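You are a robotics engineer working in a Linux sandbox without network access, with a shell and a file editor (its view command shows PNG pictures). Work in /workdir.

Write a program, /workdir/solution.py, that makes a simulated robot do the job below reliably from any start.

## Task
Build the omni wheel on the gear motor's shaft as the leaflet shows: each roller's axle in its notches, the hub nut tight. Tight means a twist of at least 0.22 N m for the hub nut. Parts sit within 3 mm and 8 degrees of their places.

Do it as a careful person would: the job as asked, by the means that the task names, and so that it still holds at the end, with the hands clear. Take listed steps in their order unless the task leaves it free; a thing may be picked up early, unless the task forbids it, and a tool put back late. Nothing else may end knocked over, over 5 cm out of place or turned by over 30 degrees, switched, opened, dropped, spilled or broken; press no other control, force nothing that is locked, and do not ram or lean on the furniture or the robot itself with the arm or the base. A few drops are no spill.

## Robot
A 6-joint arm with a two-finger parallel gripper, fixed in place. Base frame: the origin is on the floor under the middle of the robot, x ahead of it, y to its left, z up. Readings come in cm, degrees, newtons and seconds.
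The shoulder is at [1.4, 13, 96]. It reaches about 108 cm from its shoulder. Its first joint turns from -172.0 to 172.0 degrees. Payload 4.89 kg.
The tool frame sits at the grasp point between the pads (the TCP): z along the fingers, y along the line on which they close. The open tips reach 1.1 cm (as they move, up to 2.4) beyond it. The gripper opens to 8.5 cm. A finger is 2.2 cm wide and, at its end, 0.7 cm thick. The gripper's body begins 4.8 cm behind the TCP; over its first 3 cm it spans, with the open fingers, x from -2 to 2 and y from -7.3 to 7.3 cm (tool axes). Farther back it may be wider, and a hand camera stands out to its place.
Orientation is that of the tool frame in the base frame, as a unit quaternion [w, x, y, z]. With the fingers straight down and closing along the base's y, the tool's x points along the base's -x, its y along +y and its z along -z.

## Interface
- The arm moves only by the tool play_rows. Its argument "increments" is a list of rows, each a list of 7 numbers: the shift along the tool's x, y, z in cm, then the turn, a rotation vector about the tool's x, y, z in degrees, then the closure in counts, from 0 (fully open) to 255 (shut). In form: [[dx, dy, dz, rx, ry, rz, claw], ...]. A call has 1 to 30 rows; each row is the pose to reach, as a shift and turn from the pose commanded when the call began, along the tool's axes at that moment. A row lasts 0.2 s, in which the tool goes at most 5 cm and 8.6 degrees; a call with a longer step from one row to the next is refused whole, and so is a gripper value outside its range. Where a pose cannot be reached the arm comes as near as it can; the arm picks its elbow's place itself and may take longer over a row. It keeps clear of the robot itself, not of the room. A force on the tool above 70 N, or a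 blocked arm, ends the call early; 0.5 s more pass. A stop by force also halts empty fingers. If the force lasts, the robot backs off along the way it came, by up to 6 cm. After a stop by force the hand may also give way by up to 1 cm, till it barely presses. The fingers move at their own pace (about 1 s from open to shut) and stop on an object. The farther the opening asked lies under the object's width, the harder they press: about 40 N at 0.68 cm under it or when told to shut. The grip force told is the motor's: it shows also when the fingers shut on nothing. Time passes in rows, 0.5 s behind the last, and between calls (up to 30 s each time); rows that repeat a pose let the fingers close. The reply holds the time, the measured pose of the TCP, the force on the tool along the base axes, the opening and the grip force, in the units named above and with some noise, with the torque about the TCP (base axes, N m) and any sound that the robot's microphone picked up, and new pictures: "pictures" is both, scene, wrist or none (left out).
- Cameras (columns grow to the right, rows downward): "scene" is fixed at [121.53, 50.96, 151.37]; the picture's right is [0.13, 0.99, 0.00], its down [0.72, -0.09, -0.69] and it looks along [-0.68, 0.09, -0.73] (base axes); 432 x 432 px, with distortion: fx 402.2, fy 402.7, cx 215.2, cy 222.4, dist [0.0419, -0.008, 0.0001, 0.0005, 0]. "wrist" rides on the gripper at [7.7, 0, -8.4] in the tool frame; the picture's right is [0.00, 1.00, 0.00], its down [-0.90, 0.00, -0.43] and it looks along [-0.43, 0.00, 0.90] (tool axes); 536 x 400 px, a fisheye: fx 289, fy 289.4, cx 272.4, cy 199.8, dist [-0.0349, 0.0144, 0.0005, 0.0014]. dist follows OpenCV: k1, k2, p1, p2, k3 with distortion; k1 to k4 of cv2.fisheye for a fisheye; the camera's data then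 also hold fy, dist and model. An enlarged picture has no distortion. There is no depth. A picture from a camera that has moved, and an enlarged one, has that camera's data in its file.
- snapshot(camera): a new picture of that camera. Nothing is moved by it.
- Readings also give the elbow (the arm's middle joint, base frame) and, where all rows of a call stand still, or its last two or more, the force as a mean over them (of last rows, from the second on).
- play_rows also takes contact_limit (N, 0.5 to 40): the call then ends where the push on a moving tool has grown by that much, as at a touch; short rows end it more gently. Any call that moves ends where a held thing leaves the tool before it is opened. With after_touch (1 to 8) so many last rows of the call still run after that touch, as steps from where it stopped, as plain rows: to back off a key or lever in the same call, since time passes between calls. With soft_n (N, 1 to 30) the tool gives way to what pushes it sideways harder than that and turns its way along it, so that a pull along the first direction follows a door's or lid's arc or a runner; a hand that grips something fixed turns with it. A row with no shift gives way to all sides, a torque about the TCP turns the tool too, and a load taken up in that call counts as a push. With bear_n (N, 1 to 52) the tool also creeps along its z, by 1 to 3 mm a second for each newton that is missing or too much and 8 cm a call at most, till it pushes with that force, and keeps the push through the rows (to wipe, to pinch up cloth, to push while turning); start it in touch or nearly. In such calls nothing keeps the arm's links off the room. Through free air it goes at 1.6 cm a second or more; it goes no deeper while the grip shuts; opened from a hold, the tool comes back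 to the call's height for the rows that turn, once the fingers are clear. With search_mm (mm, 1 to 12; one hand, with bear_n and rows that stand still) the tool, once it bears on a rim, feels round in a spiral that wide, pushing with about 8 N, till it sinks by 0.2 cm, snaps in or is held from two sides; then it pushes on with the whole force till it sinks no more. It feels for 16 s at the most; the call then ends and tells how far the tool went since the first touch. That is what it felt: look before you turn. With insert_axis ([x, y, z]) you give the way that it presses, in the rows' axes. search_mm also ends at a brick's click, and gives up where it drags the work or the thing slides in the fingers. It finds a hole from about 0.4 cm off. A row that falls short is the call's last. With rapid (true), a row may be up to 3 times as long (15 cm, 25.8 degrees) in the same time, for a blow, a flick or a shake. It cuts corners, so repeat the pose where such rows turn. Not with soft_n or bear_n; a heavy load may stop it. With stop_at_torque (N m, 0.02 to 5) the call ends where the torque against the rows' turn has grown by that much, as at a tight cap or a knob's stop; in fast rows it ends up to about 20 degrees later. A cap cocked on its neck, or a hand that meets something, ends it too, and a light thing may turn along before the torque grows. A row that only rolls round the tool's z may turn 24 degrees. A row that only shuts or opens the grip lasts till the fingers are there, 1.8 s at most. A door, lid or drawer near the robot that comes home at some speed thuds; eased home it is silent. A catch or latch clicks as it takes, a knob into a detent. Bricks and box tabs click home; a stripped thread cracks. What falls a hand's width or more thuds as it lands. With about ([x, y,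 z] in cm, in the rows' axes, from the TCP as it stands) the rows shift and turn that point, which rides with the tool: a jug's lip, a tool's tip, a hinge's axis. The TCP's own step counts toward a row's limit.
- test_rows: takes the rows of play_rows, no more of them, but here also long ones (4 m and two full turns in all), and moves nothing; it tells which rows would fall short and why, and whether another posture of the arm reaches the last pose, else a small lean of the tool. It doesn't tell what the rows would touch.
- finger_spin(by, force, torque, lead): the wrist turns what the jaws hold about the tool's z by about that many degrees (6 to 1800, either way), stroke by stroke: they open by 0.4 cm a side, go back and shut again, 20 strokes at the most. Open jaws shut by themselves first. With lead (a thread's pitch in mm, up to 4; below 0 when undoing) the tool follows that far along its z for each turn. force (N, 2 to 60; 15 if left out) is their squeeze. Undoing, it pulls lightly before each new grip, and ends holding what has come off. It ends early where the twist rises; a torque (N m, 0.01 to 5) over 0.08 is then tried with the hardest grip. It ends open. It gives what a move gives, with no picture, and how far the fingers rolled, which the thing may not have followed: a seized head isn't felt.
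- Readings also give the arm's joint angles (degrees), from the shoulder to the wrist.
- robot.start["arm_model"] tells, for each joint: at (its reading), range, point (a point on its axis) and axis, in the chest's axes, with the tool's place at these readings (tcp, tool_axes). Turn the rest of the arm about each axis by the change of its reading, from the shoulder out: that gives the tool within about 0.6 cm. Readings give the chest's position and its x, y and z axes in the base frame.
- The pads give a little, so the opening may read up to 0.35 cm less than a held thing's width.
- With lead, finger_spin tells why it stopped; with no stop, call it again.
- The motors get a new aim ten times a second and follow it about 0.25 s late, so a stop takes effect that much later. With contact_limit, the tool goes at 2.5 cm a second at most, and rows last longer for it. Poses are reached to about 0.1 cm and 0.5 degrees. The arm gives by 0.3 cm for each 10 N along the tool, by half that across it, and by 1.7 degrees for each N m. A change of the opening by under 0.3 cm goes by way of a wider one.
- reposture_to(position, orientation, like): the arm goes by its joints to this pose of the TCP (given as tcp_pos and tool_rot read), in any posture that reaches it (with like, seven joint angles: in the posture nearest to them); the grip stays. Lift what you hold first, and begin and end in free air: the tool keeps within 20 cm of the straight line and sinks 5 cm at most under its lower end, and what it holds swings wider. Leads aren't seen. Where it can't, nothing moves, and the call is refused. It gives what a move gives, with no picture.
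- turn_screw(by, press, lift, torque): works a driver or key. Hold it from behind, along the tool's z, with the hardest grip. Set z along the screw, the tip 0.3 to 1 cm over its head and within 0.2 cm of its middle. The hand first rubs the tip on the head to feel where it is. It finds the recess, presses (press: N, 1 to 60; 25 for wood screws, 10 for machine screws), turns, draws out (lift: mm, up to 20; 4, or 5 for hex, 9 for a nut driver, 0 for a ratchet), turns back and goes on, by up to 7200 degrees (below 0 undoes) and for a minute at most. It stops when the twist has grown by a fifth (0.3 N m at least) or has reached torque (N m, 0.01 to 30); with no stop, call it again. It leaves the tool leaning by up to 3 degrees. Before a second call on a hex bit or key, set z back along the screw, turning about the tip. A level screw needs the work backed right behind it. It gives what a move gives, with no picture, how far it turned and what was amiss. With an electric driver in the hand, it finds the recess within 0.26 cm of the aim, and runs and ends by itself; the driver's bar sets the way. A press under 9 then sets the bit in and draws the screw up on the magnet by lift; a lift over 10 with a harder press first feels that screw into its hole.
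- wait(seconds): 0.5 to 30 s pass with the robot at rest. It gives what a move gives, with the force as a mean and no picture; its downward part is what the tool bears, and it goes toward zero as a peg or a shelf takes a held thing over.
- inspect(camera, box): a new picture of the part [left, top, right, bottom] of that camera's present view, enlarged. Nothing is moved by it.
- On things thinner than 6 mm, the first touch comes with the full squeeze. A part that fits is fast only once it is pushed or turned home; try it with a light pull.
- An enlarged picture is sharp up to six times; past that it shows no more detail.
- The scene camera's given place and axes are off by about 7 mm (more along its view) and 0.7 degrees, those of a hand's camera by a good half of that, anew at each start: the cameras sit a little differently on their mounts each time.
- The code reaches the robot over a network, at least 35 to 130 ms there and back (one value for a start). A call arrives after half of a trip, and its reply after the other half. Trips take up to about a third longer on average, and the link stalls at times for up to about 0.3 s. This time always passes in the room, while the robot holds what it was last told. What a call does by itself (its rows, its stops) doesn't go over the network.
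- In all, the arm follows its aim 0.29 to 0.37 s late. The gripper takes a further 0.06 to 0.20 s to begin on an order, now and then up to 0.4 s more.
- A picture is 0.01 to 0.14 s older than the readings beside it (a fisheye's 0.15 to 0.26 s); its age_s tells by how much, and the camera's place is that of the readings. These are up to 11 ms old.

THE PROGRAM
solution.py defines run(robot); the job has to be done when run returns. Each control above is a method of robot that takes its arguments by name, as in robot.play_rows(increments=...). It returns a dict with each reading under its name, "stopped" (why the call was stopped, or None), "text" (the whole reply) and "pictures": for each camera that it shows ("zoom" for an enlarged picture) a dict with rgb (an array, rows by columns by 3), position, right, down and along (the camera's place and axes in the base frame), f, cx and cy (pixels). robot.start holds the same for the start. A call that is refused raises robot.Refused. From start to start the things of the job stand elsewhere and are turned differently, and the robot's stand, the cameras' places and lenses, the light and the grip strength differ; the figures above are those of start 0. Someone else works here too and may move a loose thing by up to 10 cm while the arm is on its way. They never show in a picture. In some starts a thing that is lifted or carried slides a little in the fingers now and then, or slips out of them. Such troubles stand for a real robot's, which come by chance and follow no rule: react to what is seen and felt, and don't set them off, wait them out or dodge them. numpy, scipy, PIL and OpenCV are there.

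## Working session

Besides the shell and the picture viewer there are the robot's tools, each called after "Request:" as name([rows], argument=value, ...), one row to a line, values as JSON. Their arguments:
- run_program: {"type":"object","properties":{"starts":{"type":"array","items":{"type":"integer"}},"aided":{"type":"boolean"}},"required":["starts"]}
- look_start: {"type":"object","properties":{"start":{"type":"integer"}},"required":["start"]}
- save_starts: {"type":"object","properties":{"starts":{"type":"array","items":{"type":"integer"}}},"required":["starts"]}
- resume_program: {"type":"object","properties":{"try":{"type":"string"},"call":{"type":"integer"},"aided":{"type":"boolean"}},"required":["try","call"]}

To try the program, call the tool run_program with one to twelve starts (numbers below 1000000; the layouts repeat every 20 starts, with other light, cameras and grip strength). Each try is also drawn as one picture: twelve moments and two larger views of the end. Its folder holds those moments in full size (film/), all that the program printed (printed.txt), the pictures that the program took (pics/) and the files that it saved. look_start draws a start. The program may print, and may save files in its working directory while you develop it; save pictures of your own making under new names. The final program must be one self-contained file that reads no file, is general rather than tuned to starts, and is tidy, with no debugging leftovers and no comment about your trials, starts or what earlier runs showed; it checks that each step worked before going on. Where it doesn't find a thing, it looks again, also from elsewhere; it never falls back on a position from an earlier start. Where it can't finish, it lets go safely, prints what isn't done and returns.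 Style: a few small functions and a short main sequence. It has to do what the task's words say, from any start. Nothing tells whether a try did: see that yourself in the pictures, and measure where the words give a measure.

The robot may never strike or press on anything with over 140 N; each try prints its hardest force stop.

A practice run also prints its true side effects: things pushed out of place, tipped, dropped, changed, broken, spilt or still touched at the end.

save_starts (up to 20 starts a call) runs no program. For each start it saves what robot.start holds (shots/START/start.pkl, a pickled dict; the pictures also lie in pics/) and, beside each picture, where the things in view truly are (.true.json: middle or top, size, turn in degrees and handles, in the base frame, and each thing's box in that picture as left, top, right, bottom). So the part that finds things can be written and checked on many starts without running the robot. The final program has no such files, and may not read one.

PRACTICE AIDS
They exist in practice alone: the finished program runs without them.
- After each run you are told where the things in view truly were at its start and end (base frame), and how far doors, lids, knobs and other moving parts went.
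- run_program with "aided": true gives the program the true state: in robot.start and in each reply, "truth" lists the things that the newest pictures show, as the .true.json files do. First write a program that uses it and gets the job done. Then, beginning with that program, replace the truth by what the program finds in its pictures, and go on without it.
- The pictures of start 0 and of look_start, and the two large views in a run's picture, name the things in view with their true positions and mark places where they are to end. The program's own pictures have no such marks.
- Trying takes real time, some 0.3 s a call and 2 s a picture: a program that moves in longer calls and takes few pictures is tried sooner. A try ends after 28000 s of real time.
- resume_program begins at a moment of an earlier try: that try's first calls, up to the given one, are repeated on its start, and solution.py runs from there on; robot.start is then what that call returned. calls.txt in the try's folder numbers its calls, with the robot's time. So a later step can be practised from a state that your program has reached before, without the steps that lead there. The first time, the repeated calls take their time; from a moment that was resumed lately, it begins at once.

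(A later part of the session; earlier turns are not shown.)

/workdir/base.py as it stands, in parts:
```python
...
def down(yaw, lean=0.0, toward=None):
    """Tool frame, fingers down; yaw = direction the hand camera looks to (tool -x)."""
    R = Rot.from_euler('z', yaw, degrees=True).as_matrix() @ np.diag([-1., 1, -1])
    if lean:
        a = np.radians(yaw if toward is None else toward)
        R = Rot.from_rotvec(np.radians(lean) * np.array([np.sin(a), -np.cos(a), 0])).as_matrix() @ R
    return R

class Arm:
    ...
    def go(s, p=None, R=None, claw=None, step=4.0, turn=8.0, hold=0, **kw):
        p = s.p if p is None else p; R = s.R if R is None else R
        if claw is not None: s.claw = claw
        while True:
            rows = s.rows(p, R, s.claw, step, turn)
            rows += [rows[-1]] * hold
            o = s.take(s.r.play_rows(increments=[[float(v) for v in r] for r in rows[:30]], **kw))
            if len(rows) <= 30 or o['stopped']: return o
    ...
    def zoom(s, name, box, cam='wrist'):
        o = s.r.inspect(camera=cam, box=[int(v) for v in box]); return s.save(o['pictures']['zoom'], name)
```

View /workdir/runs/002_start0/pics/004_wrist.png

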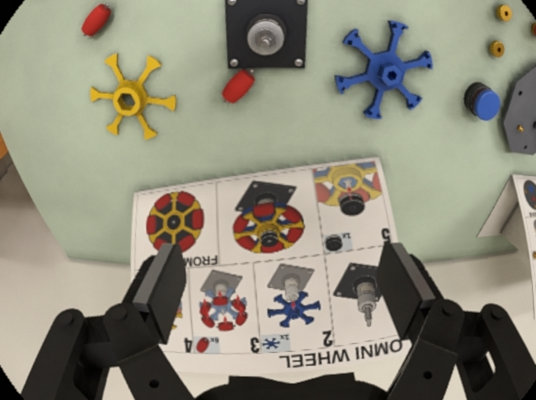

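View /workdir/runs/002_start0/pics/005_zoom.png

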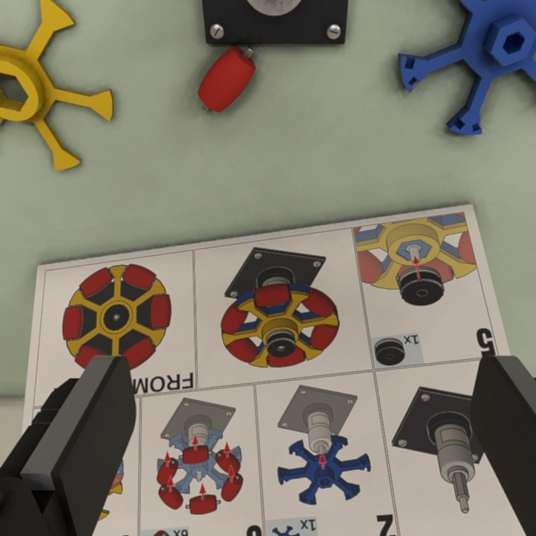

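```bash
cd /workdir; cat > mont.py <<'EOF'
import sys,cv2,numpy as np,pickle
def load(f):
    if f.endswith('.pkl'): return pickle.load(open(f,'rb'))['rgb'][...,::-1]
    return cv2.imread(f)
out,cols,sc=sys.argv[1],int(sys.argv[2]),float(sys.argv[3])
ims=[cv2.resize(load(f),None,fx=sc,fy=sc,interpolation=cv2.INTER_CUBIC if sc>1 else cv2.INTER_AREA) for f in sys.argv[4:]]
h=max(i.shape[0] for i in ims);w=max(i.shape[1] for i in ims)
rows=(len(ims)+cols-1)//cols
M=np.zeros((rows*h,cols*w,3),np.uint8)
for k,i in enumerate(ims):
    M[k//cols*h:k//cols*h+i.shape[0],k%cols*w:k%cols*w+i.shape[1]]=i
cv2.imwrite(out,M)
EOF
R=runs/002_start0; python3 mont.py v/a.png 2 1.4 $R/hub.pkl $R/motor.pkl $R/motor2.pkl $R/cover.pkl
```

```text
(no output)
```

View /workdir/v/a.png

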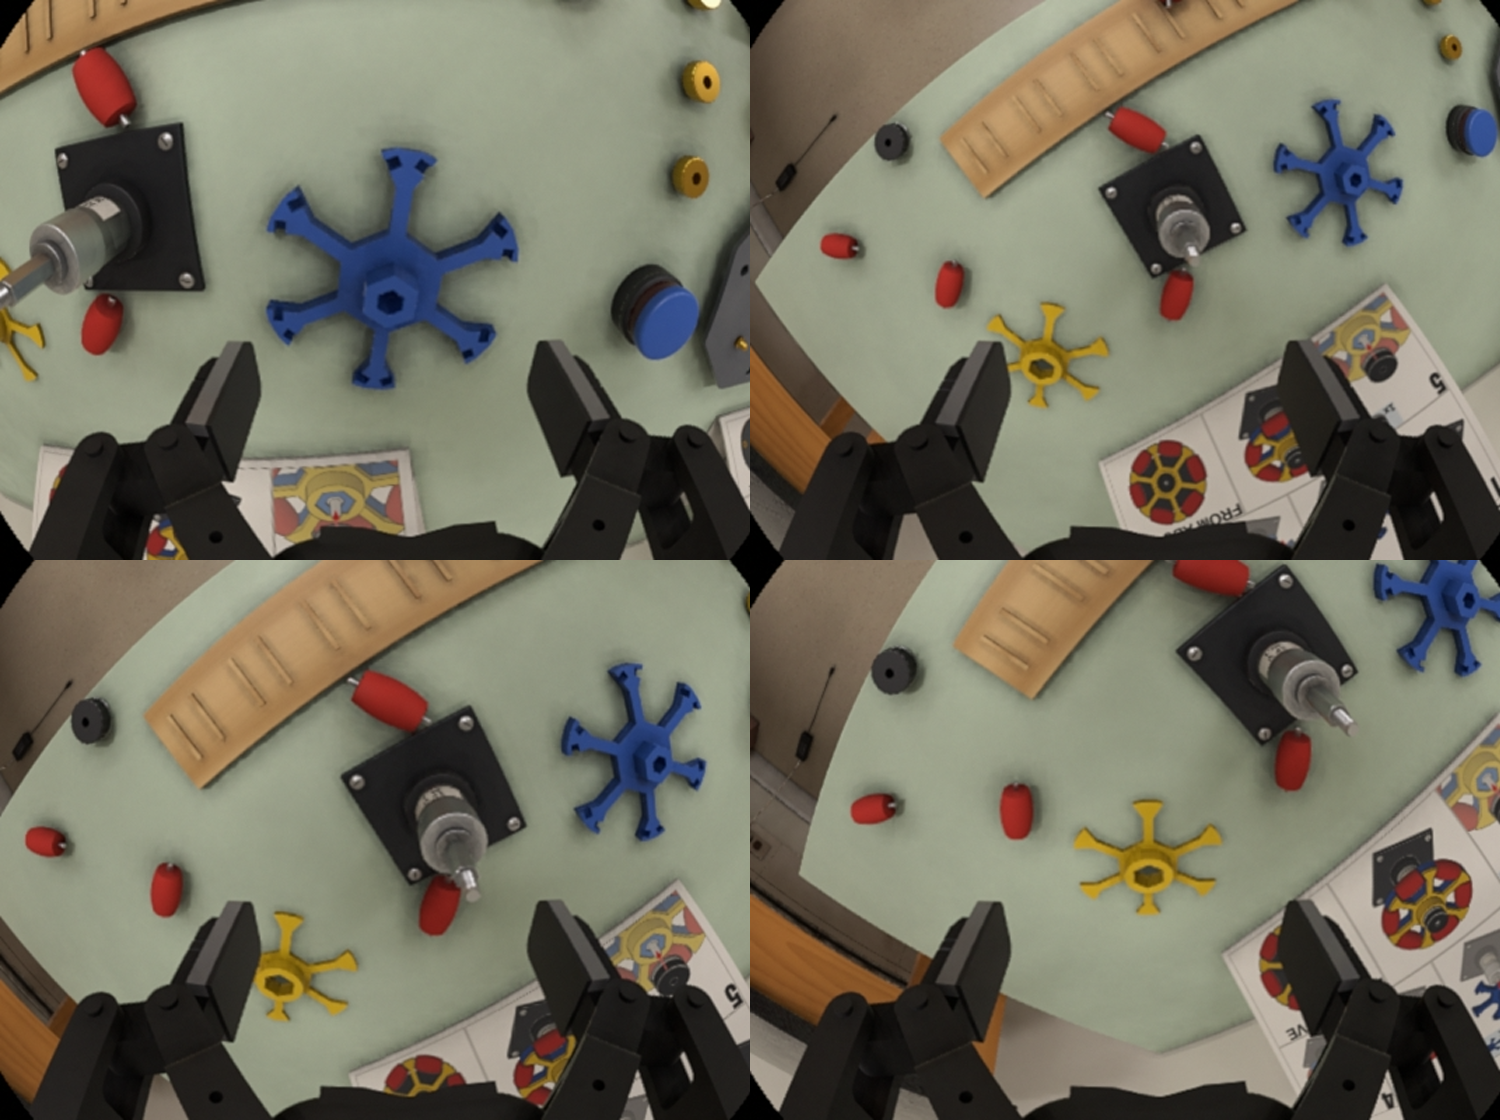

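```bash
cd /workdir; cat >> base.py <<'EOF'

def axes(pic): return np.array([pic['right'], pic['down'], pic['along']], float)
def project(pic, P):
    q = (np.asarray(P, float) - pic['position']) @ axes(pic).T
    xy = q[..., :2] / q[..., 2:]
    r = np.linalg.norm(xy, axis=-1, keepdims=True) + 1e-12
    if pic.get('model') == 'fisheye':
        t = np.arctan2(r * np.abs(q[..., 2:]), q[..., 2:]); k = pic['dist']
        xy = xy * np.sign(q[..., 2:]) / r * t * (1 + k[0]*t**2 + k[1]*t**4 + k[2]*t**6 + k[3]*t**8)
    elif 'dist' in pic:
        k = pic['dist']; xy = xy * (1 + k[0]*r**2 + k[1]*r**4)
    return xy * [pic['f'], pic.get('fy', pic['f'])] + [pic['cx'], pic['cy']]
def ray(pic, uv):
    xy = (np.asarray(uv, float) - [pic['cx'], pic['cy']]) / [pic['f'], pic.get('fy', pic['f'])]
    r = np.linalg.norm(xy, axis=-1, keepdims=True) + 1e-12
    z = np.ones_like(r)
    if 'dist' in pic:
        k = pic['dist']; t = r.copy()
        fish = pic.get('model') == 'fisheye'
        for _ in range(12):
            t = r / (1 + k[0]*t**2 + k[1]*t**4 + (k[2]*t**6 + k[3]*t**8 if fish else 0))
        xy, z = (xy / r * np.sin(t), np.cos(t)) if fish else (xy / r * t, z)
    d = np.concatenate([xy, z], -1) @ axes(pic)
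    return d / np.linalg.norm(d, axis=-1, keepdims=True)
def on_plane(pic, uv, z):
    d = ray(pic, uv); return pic['position'] + d * ((z - pic['position'][2]) / d[..., 2:])
def triang(obs):
    A = np.zeros((3, 3)); b = np.zeros(3)
    for pic, uv in obs:
        d = ray(pic, uv); M = np.eye(3) - np.outer(d, d); A += M; b += M @ pic['position']
    return np.linalg.solve(A, b)
CAM_T = np.array([7.7, 0, -8.4]); CAM_A = np.array([[0, 1, 0], [-0.903, 0, -0.4297], [-0.4297, 0, 0.903]])
def wristcam(a):
    A = CAM_A @ a.R.T
    d = dict(a.r.start['pictures']['wrist']) if 'wrist' in a.r.start.get('pictures', {}) else dict(f=289., fy=289.4, cx=272.4, cy=199.8, dist=[-0.0349, 0.0144, 0.0005, 0.0014], model='fisheye')
    d.update(position=a.p + a.R @ CAM_T, right=A[0], down=A[1], along=A[2]); return d
def zoomat(a, name, P, rad):
    c = wristcam(a); uv = project(c, P); h = max(34, 289 * rad / np.linalg.norm(P - c['position']))
    return a.zoom(name, [max(0, uv[0] - h), max(0, uv[1] - h), min(536, uv[0] + h), min(400, uv[1] + h)])
def lookpose(P, yaw, lean, dist):
    R = down(yaw, lean); cam = np.array(P) - R @ CAM_A[2] * dist
    return cam - R @ CAM_T, R
EOF
python3 -c "
from base import *
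L=lambda n:pickle.load(open('runs/002_start0/'+n+'.pkl','rb'))
m,m2,c,h=L('motor'),L('motor2'),L('cover'),L('hub')
print(triang([(m,np.array([1193-750,262])/1.4),(m2,np.array([473,895-560])/1.4),(c,np.array([1350-750,728-560])/1.4)]))
for uv in [(62,160),(166,141),(187,281)]: print(on_plane(h,np.array(uv)/1.4,74.8))
"
```

```text
[52.59650852 66.63122303 86.1628291 ]
[56.56085321 62.40465936 74.8       ]
[48.30358921 62.45623647 74.8       ]
[48.34030873 70.66520966 74.8       ]
```

```bash
cd /workdir; cat > e2.py <<'EOF'
def run(robot):
    a = Arm(robot)
    def look(name, P, yaw, lean, dist, rad):
        p, R = lookpose(np.array(P, float), yaw, lean, dist)
        a.go([a.p[0], a.p[1], max(a.p[2], 96)]); a.go([p[0], p[1], max(p[2], 96)], R); o = a.go(p, R, hold=1)
        print(name, p.round(1), a.p, o['stopped'])
        zoomat(a, name, np.array(P, float), rad)
    o = a.go([40, 55, 110], down(90))
    look('leaf', [54.5, 98.1, 87.3], 100, 30, 38, 19)
    M = [52.5, 66.5, 84]
    look('m1', M, 90, 30, 17, 3.2); zoomat(a, 'm1w', np.array([52.5, 66.5, 80.]), 8)
    look('m2', M, 30, 30, 17, 3.2)
    look('m3', M, 60, -25, 17, 2.6)
    look('m4', M, 60, 0, 17, 2.6)
    H = [37, 71.1, 75.5]
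    look('h1', H, 90, -25, 19, 7.5); zoomat(a, 'h1c', np.array([37, 71.1, 77]), 2.5); zoomat(a, 'h1a', np.array([37, 65.1, 75]), 2.5)
    look('h2', H, 90, 25, 19, 7.5); zoomat(a, 'h2c', np.array([37, 71.1, 76]), 2.5); zoomat(a, 'h2a', np.array([37, 65.1, 75]), 2.5)
    look('r1', [27.2, 52.4, 75.3], 0, -20, 17, 3.3)
    look('n1', [72.1, 47.1, 74.8], 30, -20, 17, 2.5)
    look('n2', [72.1, 47.1, 74.8], 30, 25, 17, 2.5)
    look('c1', [72.7, 74.7, 74.9], 45, 25, 20, 7.5); zoomat(a, 'c1c', np.array([72.7, 74.7, 75.5]), 2.8)
    look('c2', [72.7, 74.7, 74.9], 45, 0, 24, 7.5)
EOF
cat base.py e2.py > solution.py
```

```text
(no output)
```

Request:
run_program(starts=[0])

```text
start 0: the program ran to its end; ended at 65 s after 55 calls; force stops 0; side effects: none; picture: runs/003_start0/film.png
truly, at the start (base frame, cm): notched hub middle [37.0, 71.1, 75.5], turned -128.0 degrees; hub cover middle [72.7, 74.7, 74.9], turned -103.0 degrees; roller middle [52.5, 59.0, 75.3], turned -148.0 degrees; roller middle [43.8, 48.7, 76.1], turned -30.0 degrees; roller middle [27.2, 52.4, 75.3], turned -21.0 degrees; roller middle [75.6, 62.0, 75.3], turned -54.0 degrees; roller middle [56.6, 74.0, 75.3], turned -42.0 degrees; roller middle [85.2, 51.3, 75.3], turned 52.0 degrees; hub nut middle [72.1, 47.1, 74.8], turned -109.0 degrees
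truly, at the end (base frame, cm): notched hub middle [37.0, 71.1, 75.5], turned -128.0 degrees; hub cover middle [72.7, 74.7, 74.9], turned -103.0 degrees; roller middle [52.5, 59.0, 75.3], turned -148.0 degrees; roller middle [43.8, 48.7, 76.1], turned -30.0 degrees; roller middle [27.2, 52.4, 75.3], turned -21.0 degrees; roller middle [75.6, 62.0, 75.3], turned -54.0 degrees; roller middle [56.6, 74.0, 75.3], turned -42.0 degrees; roller middle [85.2, 51.3, 75.3], turned 52.0 degrees; hub nut middle [72.1, 47.1, 74.8], turned -109.0 degrees; leaflet middle [54.5, 98.1, 87.3], turned 10.0 degrees; roller board middle [49.6, 52.2, 74.5], turned 4.0 degrees
leaf [ 58.   78.  105.4] [ 58.17  78.   105.42] None
m1 [52.5 63.4 90.2] [52.44 63.37 90.13] None
m2 [49.8 64.9 90.2] [49.66 64.98 90.15] None
m3 [54.1 69.4 90.1] [53.08 68.23 95.42] None
m4 [52.7 66.8 91. ] [52.67 66.86 90.88] None
h1 [37.  74.4 83.6] [36.62 74.22 83.71] None
h2 [37.  67.  83.2] [37.09 66.99 83.2 ] None
r1 [29.9 52.4 81.7] [29.82 52.27 81.7 ] None
n1 [74.5 48.5 81.2] [72.89 48.52 84.78] None
n2 [69.9 45.8 81.3] [69.77 46.03 81.22] None
c1 [69.2 71.2 83.3] [69.56 71.04 83.33] None
c2 [70.9 72.9 88.2] [69.75 71.58 95.63] None
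```

```bash
cd /workdir; R=runs/003_start0; python3 mont.py v/a.png 3 1 $R/{m1,m1w,m2,m3,m4,leaf}.pkl;  python3 mont.py v/b.png 3 1 $R/{h1,h1c,h1a,h2,h2c,h2a}.pkl; python3 mont.py v/c.png 3 1 $R/{r1,n1,n2,c1,c1c,c2}.pkl
```

```text
(no output)
```

View /workdir/v/a.png

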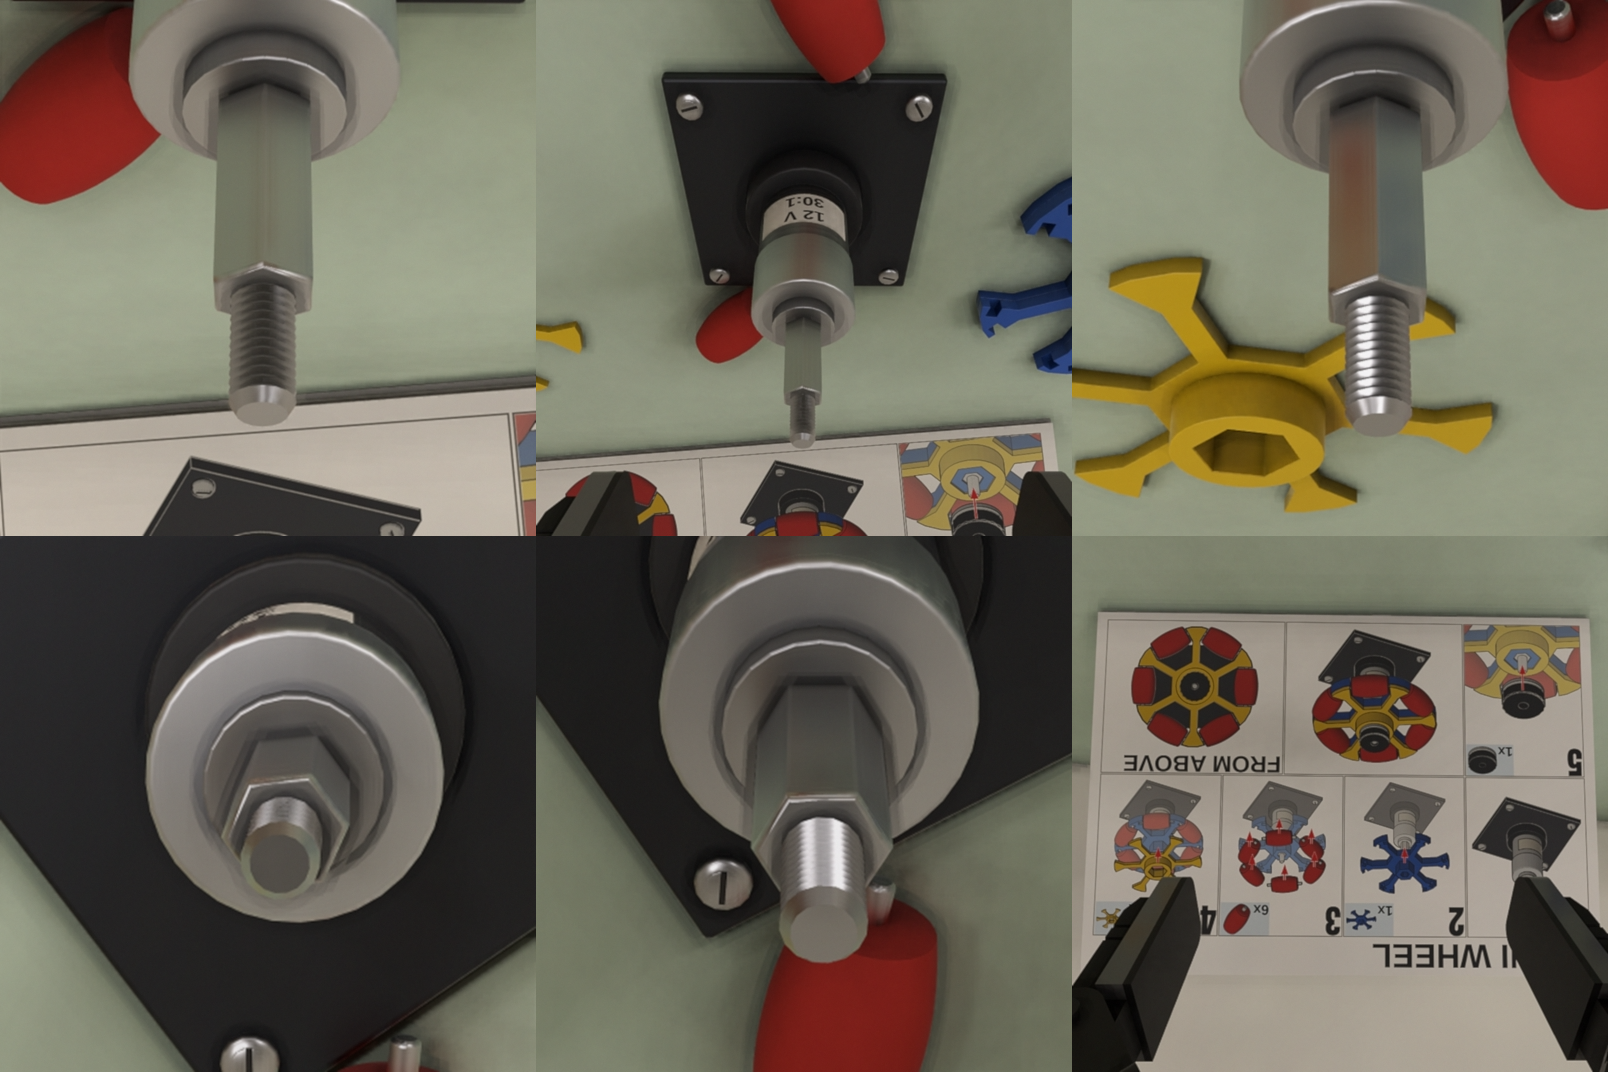

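View /workdir/v/b.png

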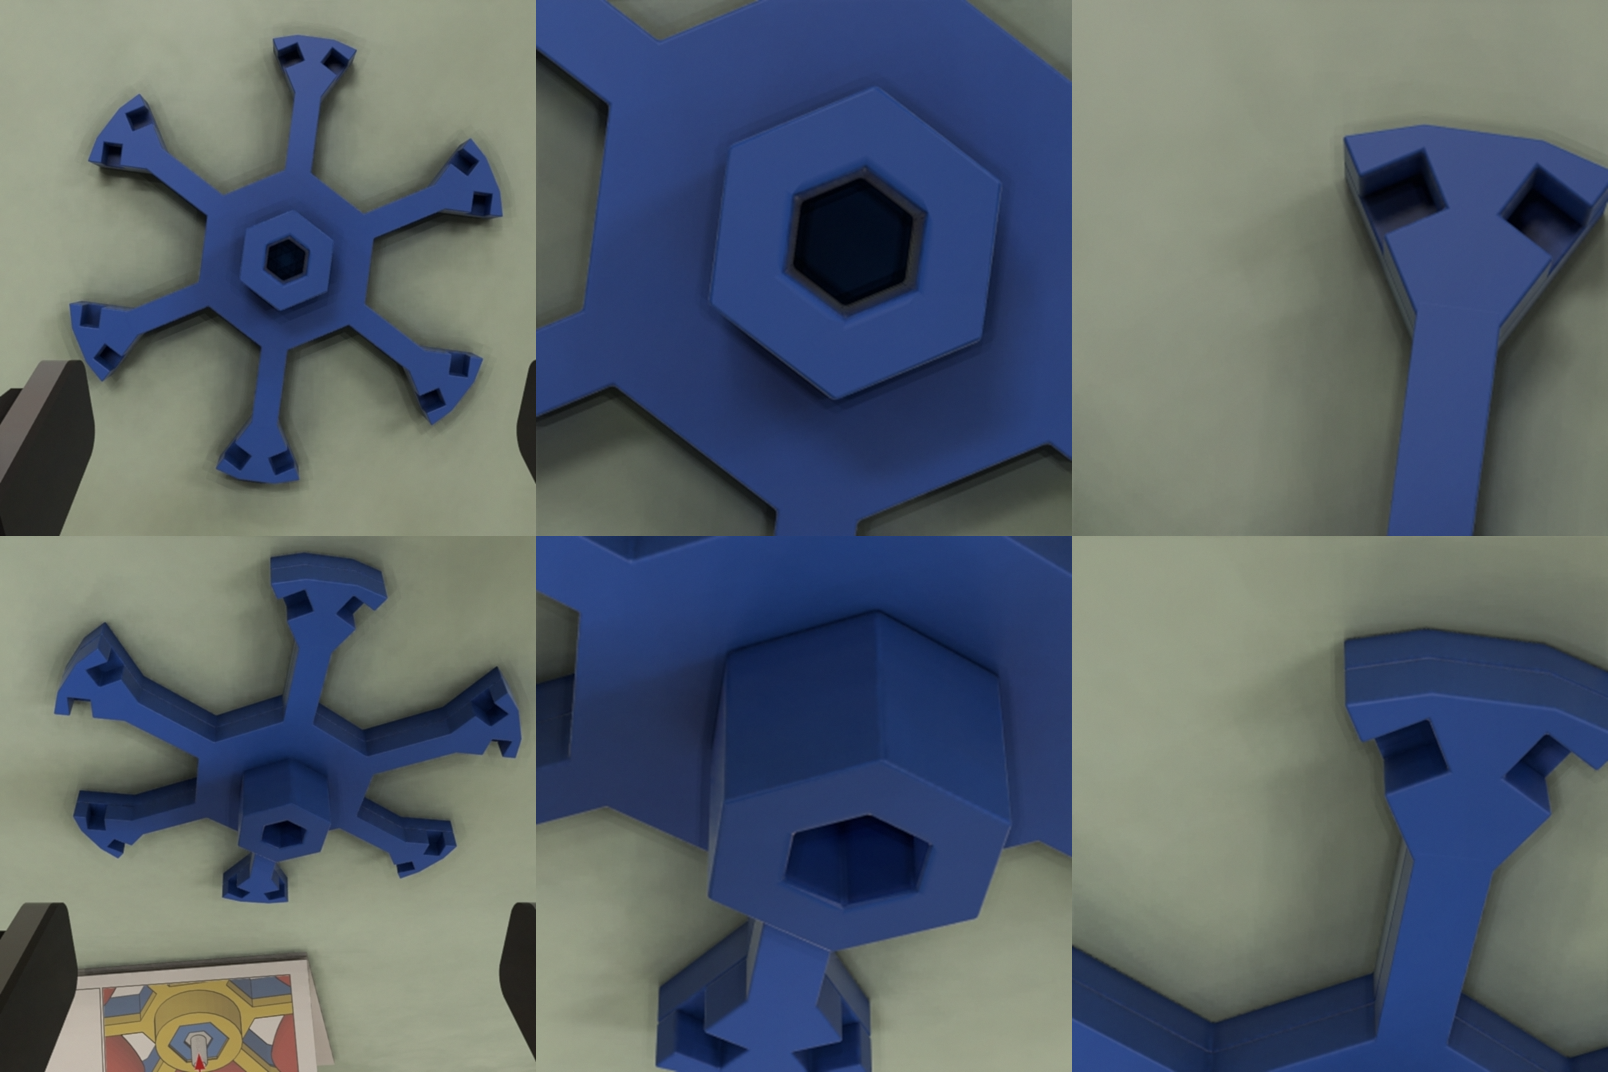

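View /workdir/v/c.png

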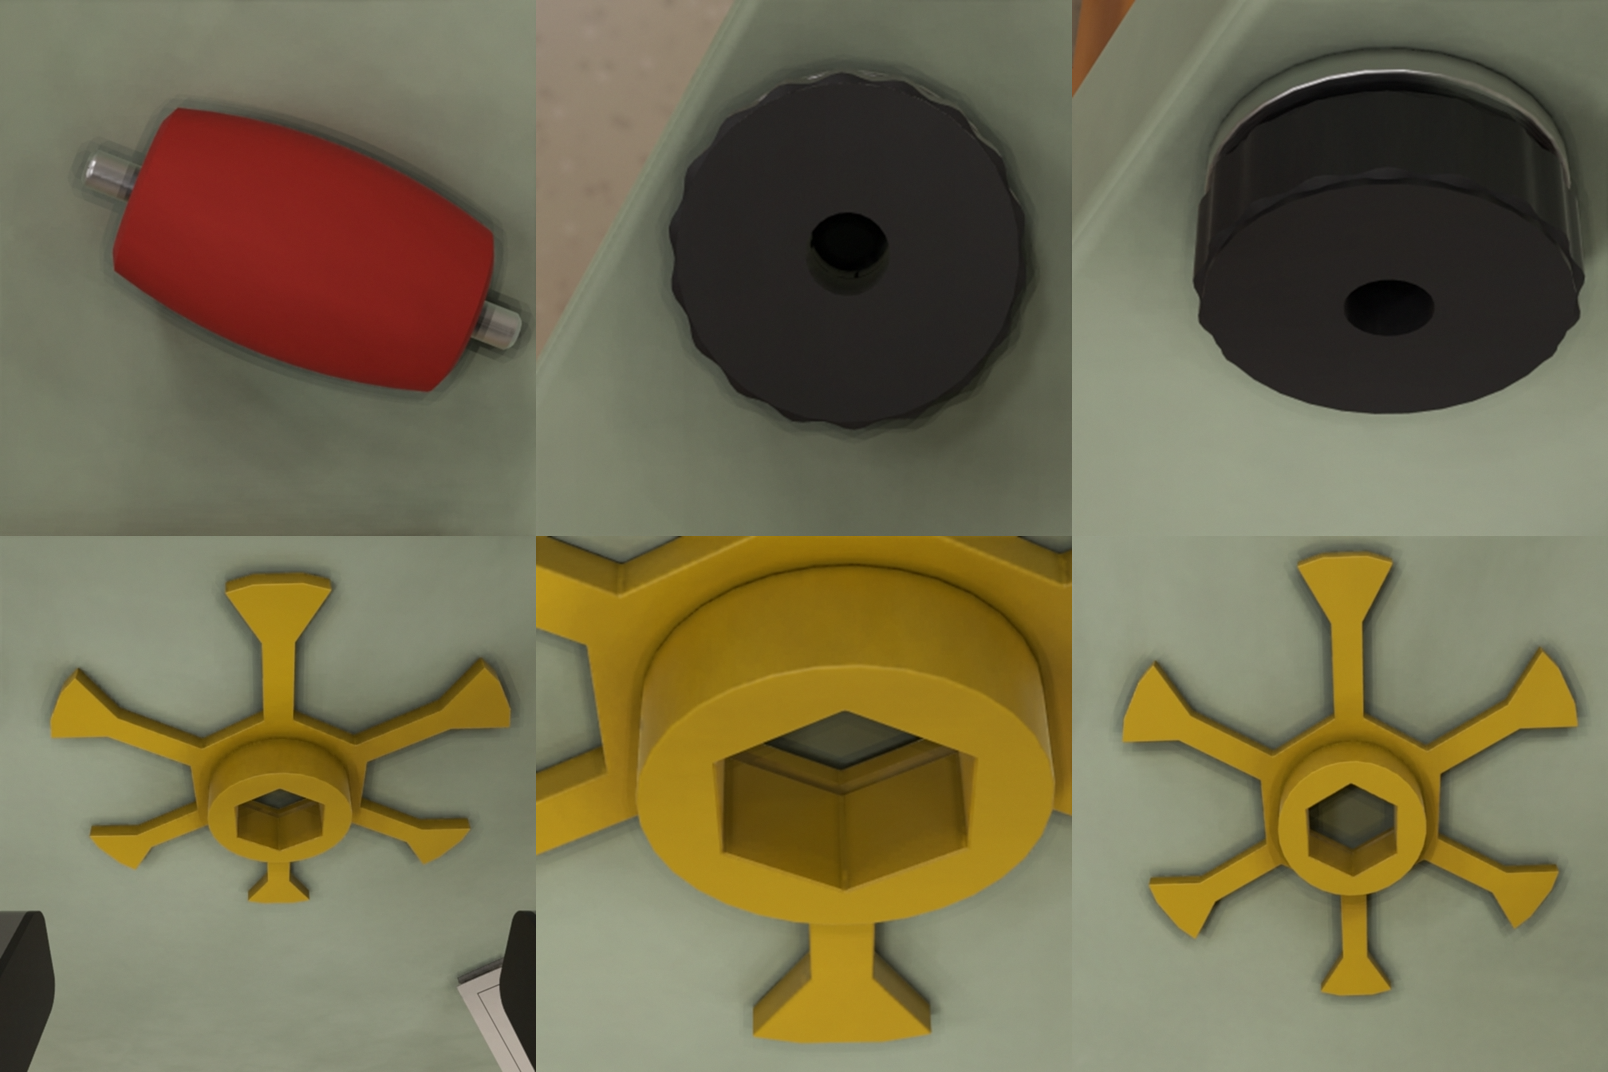

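```bash
cd /workdir; cat > meas.py <<'EOF'
from base import *
np.set_printoptions(precision=2,suppress=True)
L=lambda n:pickle.load(open('runs/003_start0/'+n+'.pkl','rb'))
def tri(*o):
    o=[(L(n),np.array(uv,float)) for n,uv in o]; P=triang(o)
    return P, np.array([np.linalg.norm(project(p,P)-uv) for p,uv in o])
print('tip',tri(('m1',(262,408)),('m2',(307,423)),('m3',(281,326)),('m4',(287,398))))
print('hex top corner -y',tri(('m1',(262,263)),('m2',(353,293)),('m4',(326,260))))
print('hex top corner 2',tri(('m1',(313,280)),('m4',(357,311))))
print('hex top corner 3',tri(('m1',(215,283)),('m2',(306,276)),('m4',(253,258))))
print('hex bottom corner -y',tri(('m1',(266,83)),('m2',(347,112)),('m4',(322,143))))
for z in (74.6,): print('screws',[on_plane(L('m1w'),uv,z+.1) for uv in [(153,107),(383,107),(182,276),(352,277)]], [on_plane(L('m1w'),uv,z) for uv in [(128,81),(410,82)]])
print('boss top', [tri(('h1c',a),('h2c',b)) for a,b in [((341,87),(348,224)),((465,183),(474,287)),((446,338),(441,381)),((299,398),(297,415)),((172,300),(173,361)),((194,146),(189,265))]])
print('bore top', [tri(('h1c',a),('h2c',b)) for a,b in [((328,167),(334,278)),((389,213),(396,308)),((258,196),(255,297))]])
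print('arm', [tri(('h1a',a),('h2a',b)) for a,b in [((273,136),(275,170)),((353,148),(356,183)),((377,210),(378,235)),((314,236),(315,260)),((345,313),(342,324)),((427,315),(421,336)),((464,165),(476,198)),((428,217),(433,243)),((351,125),(355,157))]])
print('arm bottom', on_plane(L('h2a'),(273,104),74), on_plane(L('h2a'),(358,92),74))
print('cover hex', [tri(('c1c',a),('c2',b)) for a,b in [((310,175),(279,248)),((441,223),(325,268)),((431,310),(325,316)),((308,353),(281,340)),((185,313),(237,318)),((177,226),(234,270))]])
print('cover arm', [tri(('c1',a),('c2',b)) for a,b in [((225,53),(226,30)),((332,53),(320,27)),((263,108),(259,88)),((295,108),(291,87)),((264,186),(262,181)),((294,186),(292,180))]])
print('cover boss', on_plane(L('c1c'),[(101,265),(519,262)],75.9))
print('nut', on_plane(L('n1'),[(133,245),(494,255),(312,73),(316,428),(273,252),(352,252)],75.6))
print('roller', on_plane(L('r1'),[(178,108),(115,268),(493,235),(432,390),(83,167),(521,331),(100,148),(88,189)],75.3))
EOF
python3 meas.py
```

```text
tip (array([52.52, 66.92, 85.86]), array([11.98, 15.4 , 11.77,  7.21]))
hex top corner -y (array([52.32, 67.22, 83.71]), array([26.37, 45.21, 40.59]))
hex top corner 2 (array([51.99, 67.59, 83.48]), array([ 8.21, 10.39]))
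hex top corner 3 (array([52.85, 66.9 , 83.73]), array([27.23, 25.58, 42.96]))
hex bottom corner -y (array([52.28, 67.15, 80.74]), array([26.88, 45.68, 39.16]))
screws [array([56.63, 62.4 , 74.7 ]), array([48.44, 62.38, 74.7 ]), array([56.72, 70.56, 74.7 ]), array([48.5 , 70.59, 74.7 ])] [array([57.35, 61.56, 74.6 ]), array([47.65, 61.57, 74.6 ])]
boss top [(array([36.32, 69.42, 76.86]), array([1.23, 1.44])), (array([35.15, 70.34, 76.84]), array([2.48, 2.7 ])), (array([35.33, 71.82, 76.84]), array([3.06, 3.13])), (array([36.72, 72.39, 76.84]), array([1.11, 1.16])), (array([37.91, 71.45, 76.85]), array([0.69, 0.61])), (array([37.71, 69.99, 76.86]), array([0.23, 0.33]))]
bore top [(array([36.43, 70.18, 76.86]), array([0.07, 0.01])), (array([35.85, 70.62, 76.86]), array([0.32, 0.4 ])), (array([37.12, 70.46, 76.85]), array([1.8 , 1.98]))]
arm [(array([36.94, 63.75, 75.16]), array([0.71, 0.77])), (array([36.17, 63.87, 75.17]), array([1.21, 1.27])), (array([35.93, 64.46, 75.1 ]), array([0.97, 0.98])), (array([36.54, 64.73, 75.13]), array([0.3 , 0.32])), (array([36.24, 65.49, 75.11]), array([0.26, 0.24])), (array([35.43, 65.54, 75.24]), array([0.6 , 0.57])), (array([35.05, 64.03, 75.16]), array([0.62, 0.69])), (array([35.4 , 64.54, 75.13]), array([0.56, 0.6 ])), (array([36.19, 63.63, 75.13]), array([1.24, 1.32]))]
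arm bottom [36.95 63.73 74.  ] [36.12 63.61 74.  ]
cover hex [(array([71.18, 73.72, 75.77]), array([3.84, 1.31])), (array([70.62, 75.04, 75.94]), array([3.71, 1.28])), (array([71.73, 76.22, 75.8 ]), array([2.26, 0.79])), (array([73.25, 75.88, 75.77]), array([2.94, 1.05])), (array([73.65, 74.39, 75.79]), array([2.04, 0.72])), (array([72.53, 73.21, 75.92]), array([2.5 , 0.86]))]
cover arm [(array([68.37, 68.92, 74.24]), array([1.03, 0.96])), (array([66.53, 70.58, 74.48]), array([1.96, 1.77])), (array([68.72, 70.52, 74.47]), array([2.  , 1.89])), (array([68.11, 71.09, 74.53]), array([0.72, 0.69])), (array([70.45, 72.32, 74.62]), array([1.5 , 1.49])), (array([69.82, 72.89, 74.68]), array([1.14, 1.13]))]
cover boss [[73.55 73.13 75.9 ]
 [70.46 76.15 75.9 ]]
nut [[72.49 45.79 75.6 ]
 [70.83 48.97 75.6 ]
 [70.13 46.51 75.6 ]
 [73.22 48.27 75.6 ]
 [71.87 47.04 75.6 ]
 [71.49 47.72 75.6 ]]
roller [[25.2  51.3  75.3 ]
 [27.21 50.49 75.3 ]
 [26.79 55.27 75.3 ]
 [28.77 54.52 75.3 ]
 [25.94 50.1  75.3 ]
 [28.01 55.64 75.3 ]
 [25.7  50.32 75.3 ]
 [26.22 50.16 75.3 ]]
```

```bash
cd /workdir; cat >> base.py <<'EOF'

def joints(p, R, base=np.array([6., 0, 96])):
    z = R[:, 2]; W = np.asarray(p, float) - 24.2 * z - base
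    q1 = np.arctan2(W[1], W[0]) - np.arcsin(13.4 / np.hypot(W[0], W[1]))
    s = np.array([-np.sin(q1), np.cos(q1), 0]); a5 = np.cross(z, s); a5 /= np.linalg.norm(a5)
    V = W - 10 * a5 - 13.4 * s
    D = np.linalg.norm(V)
    q6 = np.arctan2(a5 @ R[:, 1], -a5 @ R[:, 0])
    return np.degrees(q1), D, np.degrees(np.arccos(np.clip((D*D - 42.5**2 - 39.2**2) / (2*42.5*39.2), -1, 1))), np.degrees(q6)
EOF
python3 -c "
from base import *
import glob
for f in sorted(glob.glob('runs/003_start0/*.pkl')):
    p=pickle.load(open(f,'rb')); print(f[-8:],np.round(joints(p['tcp'],p['R']),1), (p['R'].T@(p['position']-p['tcp'])).round(2), (axes(p)@p['R']).round(4)[2], p['rgb'].shape, p['f'])
for i in range(20):
    d=pickle.load(open(f'shots/{i}/start.pkl','rb')); p=d['pictures']['wrist']; print(i,p['position']-d['tcp_pos'],p['along'],p['cx'],p['cy'],p['fy'],p['dist'],p['rgb'].shape,d['pictures']['scene']['rgb'].shape, d['arm_model']['point'][0], d['width'])
ims=[pickle.load(open(f'shots/{i}/start.pkl','rb'))['pictures']['wrist']['rgb'] for i in range(20)]
im=np.vstack([np.hstack(ims[r*5:r*5+5]) for r in range(4)])
cv2.imwrite('v/a.png',cv2.resize(im[...,::-1],None,fx=.65,fy=.65,interpolation=cv2.INTER_AREA))
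"
```

```text
0/c1.pkl [39.5 75.2 46.2 -4.8] [ 7.7   0.05 -8.44] [-4.308e-01  2.000e-04  9.025e-01] (536, 536, 3) 632.6
/c1c.pkl [39.5 75.2 46.2 -4.8] [ 7.71  0.05 -8.44] [-4.308e-01  2.000e-04  9.025e-01] (536, 536, 3) 1833.4
0/c2.pkl [39.9 81.7  3.3 -4.6] [ 7.7   0.01 -8.42] [-0.4314  0.0011  0.9022] (536, 536, 3) 968.3
0/h1.pkl [ 61.5  80.7  18.3 -26.2] [ 7.65  0.02 -8.43] [-0.43    0.0011  0.9029] (536, 536, 3) 600.2
/h1a.pkl [ 61.5  80.7  18.3 -26.2] [ 7.65  0.02 -8.43] [-0.4303  0.0011  0.9027] (536, 536, 3) 1949.5
/h1c.pkl [ 61.5  80.7  18.3 -26.2] [ 7.65  0.02 -8.43] [-0.4302  0.0011  0.9028] (536, 536, 3) 1859.7
0/h2.pkl [ 49.2  54.1  97.1 -37.9] [ 7.68  0.01 -8.4 ] [-4.307e-01  2.000e-04  9.025e-01] (536, 536, 3) 599.9
/h2a.pkl [ 49.2  54.1  97.1 -37.9] [ 7.68  0.01 -8.4 ] [-4.307e-01  1.000e-04  9.025e-01] (536, 536, 3) 1453.1
/h2c.pkl [ 49.2  54.1  97.1 -37.9] [ 7.68  0.01 -8.4 ] [-4.307e-01  2.000e-04  9.025e-01] (536, 536, 3) 1956.1
leaf.pkl [ 41.6  79.7  25.7 -54.8] [ 7.69  0.02 -8.41] [-4.307e-01  7.000e-04  9.025e-01] (536, 536, 3) 433.9
0/m1.pkl [ 36.7  59.6  86.5 -49.4] [ 7.71  0.06 -8.42] [-0.4308 -0.0013  0.9025] (536, 536, 3) 1382.7
/m1w.pkl [ 36.7  59.6  86.5 -49.4] [ 7.71  0.07 -8.42] [-0.4308 -0.0013  0.9025] (536, 536, 3) 530.0
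0/m2.pkl [49.1 58.6 88.5 16.5] [ 7.7   0.02 -8.43] [-0.4297  0.0018  0.903 ] (536, 536, 3) 1395.8
0/m3.pkl [47.2 81.7  3.1 -5.9] [ 7.67  0.02 -8.42] [-4.294e-01 -1.000e-04  9.031e-01] (536, 536, 3) 1999.5
0/m4.pkl [ 45.7  73.   53.4 -14.2] [ 7.66  0.02 -8.44] [-4.293e-01  4.000e-04  9.032e-01] (536, 536, 3) 1710.1
0/n1.pkl [26.9 81.7  0.  -2. ] [ 7.67  0.03 -8.4 ] [-4.304e-01 -1.000e-04  9.027e-01] (536, 536, 3) 1999.5
0/n2.pkl [25.5 58.1 89.3 -4.1] [ 7.72  0.01 -8.41] [-0.4307  0.0024  0.9025] (536, 536, 3) 1791.3
0/r1.pkl [ 45.9  51.3 102.3  44. ] [ 7.65  0.04 -8.42] [-4.295e-01  9.000e-04  9.031e-01] (536, 536, 3) 1344.5
0 [-7.69  0.    8.4 ] [ 4.297e-01  5.000e-04 -9.030e-01] 272.4 199.8 289.4 [-0.0349  0.0144  0.0005  0.0014] (400, 536, 3) (432, 432, 3) [6.0, 0.0, 0.0] 8.54
1 [-7.7  -0.03  8.41] [ 0.4311  0.0019 -0.9023] 272.4 199.8 289.4 [-0.0349  0.0144  0.0005  0.0014] (400, 536, 3) (432, 432, 3) [6.0, 0.0, 0.0] 8.51
2 [-7.68  0.01  8.44] [ 4.314e-01 -8.000e-04 -9.022e-01] 272.4 199.8 289.4 [-0.0349  0.0144  0.0005  0.0014] (400, 536, 3) (432, 432, 3) [6.0, 0.0, 0.0] 8.5
3 [-7.67  0.    8.42] [ 0.429  -0.001  -0.9033] 272.4 199.8 289.4 [-0.0349  0.0144  0.0005  0.0014] (400, 536, 3) (432, 432, 3) [6.0, 0.0, 0.0] 8.54
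4 [-7.68  0.01  8.4 ] [ 4.307e-01  3.000e-04 -9.025e-01] 272.4 199.8 289.4 [-0.0349  0.0144  0.0005  0.0014] (400, 536, 3) (432, 432, 3) [6.0, 0.0, 0.0] 8.52
5 [-7.73 -0.02  8.4 ] [ 4.319e-01 -1.000e-04 -9.019e-01] 272.4 199.8 289.4 [-0.0349  0.0144  0.0005  0.0014] (400, 536, 3) (432, 432, 3) [6.0, 0.0, 0.0] 8.55
6 [-7.69 -0.01  8.43] [ 4.307e-01 -5.000e-04 -9.025e-01] 272.4 199.8 289.4 [-0.0349  0.0144  0.0005  0.0014] (400, 536, 3) (432, 432, 3) [6.0, 0.0, 0.0] 8.51
7 [-7.71  0.01  8.41] [ 4.301e-01  2.000e-04 -9.028e-01] 272.4 199.8 289.4 [-0.0349  0.0144  0.0005  0.0014] (400, 536, 3) (432, 432, 3) [6.0, 0.0, 0.0] 8.54
8 [-7.71  0.03  8.41] [ 4.299e-01 -1.000e-04 -9.029e-01] 272.4 199.8 289.4 [-0.0349  0.0144  0.0005  0.0014] (400, 536, 3) (432, 432, 3) [6.0, 0.0, 0.0] 8.51
9 [-7.73  0.01  8.42] [ 4.310e-01 -4.000e-04 -9.024e-01] 272.4 199.8 289.4 [-0.0349  0.0144  0.0005  0.0014] (400, 536, 3) (432, 432, 3) [6.0, 0.0, 0.0] 8.54
10 [-7.67 -0.01  8.43] [ 4.305e-01 -4.000e-04 -9.026e-01] 272.4 199.8 289.4 [-0.0349  0.0144  0.0005  0.0014] (400, 536, 3) (432, 432, 3) [6.0, 0.0, 0.0] 8.53
11 [-7.66 -0.01  8.42] [ 4.308e-01  2.000e-04 -9.025e-01] 272.4 199.8 289.4 [-0.0349  0.0144  0.0005  0.0014] (400, 536, 3) (432, 432, 3) [6.0, 0.0, 0.0] 8.51
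12 [-7.7   0.02  8.42] [ 0.4312  0.     -0.9022] 272.4 199.8 289.4 [-0.0349  0.0144  0.0005  0.0014] (400, 536, 3) (432, 432, 3) [6.0, 0.0, 0.0] 8.53
13 [-7.67  0.    8.43] [ 0.4309 -0.0014 -0.9024] 272.4 199.8 289.4 [-0.0349  0.0144  0.0005  0.0014] (400, 536, 3) (432, 432, 3) [6.0, 0.0, 0.0] 8.53
14 [-7.68 -0.02  8.41] [ 4.310e-01 -9.000e-04 -9.024e-01] 272.4 199.8 289.4 [-0.0349  0.0144  0.0005  0.0014] (400, 536, 3) (432, 432, 3) [6.0, 0.0, 0.0] 8.51
15 [-7.71  0.    8.41] [ 0.4298 -0.0018 -0.9029] 272.4 199.8 289.4 [-0.0349  0.0144  0.0005  0.0014] (400, 536, 3) (432, 432, 3) [6.0, 0.0, 0.0] 8.53
16 [-7.7   0.02  8.4 ] [ 4.308e-01 -1.000e-04 -9.025e-01] 272.4 199.8 289.4 [-0.0349  0.0144  0.0005  0.0014] (400, 536, 3) (432, 432, 3) [6.0, 0.0, 0.0] 8.53
17 [-7.71 -0.03  8.41] [ 4.331e-01  7.000e-04 -9.014e-01] 272.4 199.8 289.4 [-0.0349  0.0144  0.0005  0.0014] (400, 536, 3) (432, 432, 3) [6.0, 0.0, 0.0] 8.51
18 [-7.71 -0.04  8.4 ] [ 4.311e-01 -5.000e-04 -9.024e-01] 272.4 199.8 289.4 [-0.0349  0.0144  0.0005  0.0014] (400, 536, 3) (432, 432, 3) [6.0, 0.0, 0.0] 8.51
19 [-7.66  0.02  8.41] [ 0.4287  0.0012 -0.9034] 272.4 199.8 289.4 [-0.0349  0.0144  0.0005  0.0014] (400, 536, 3) (432, 432, 3) [6.0, 0.0, 0.0] 8.51
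```

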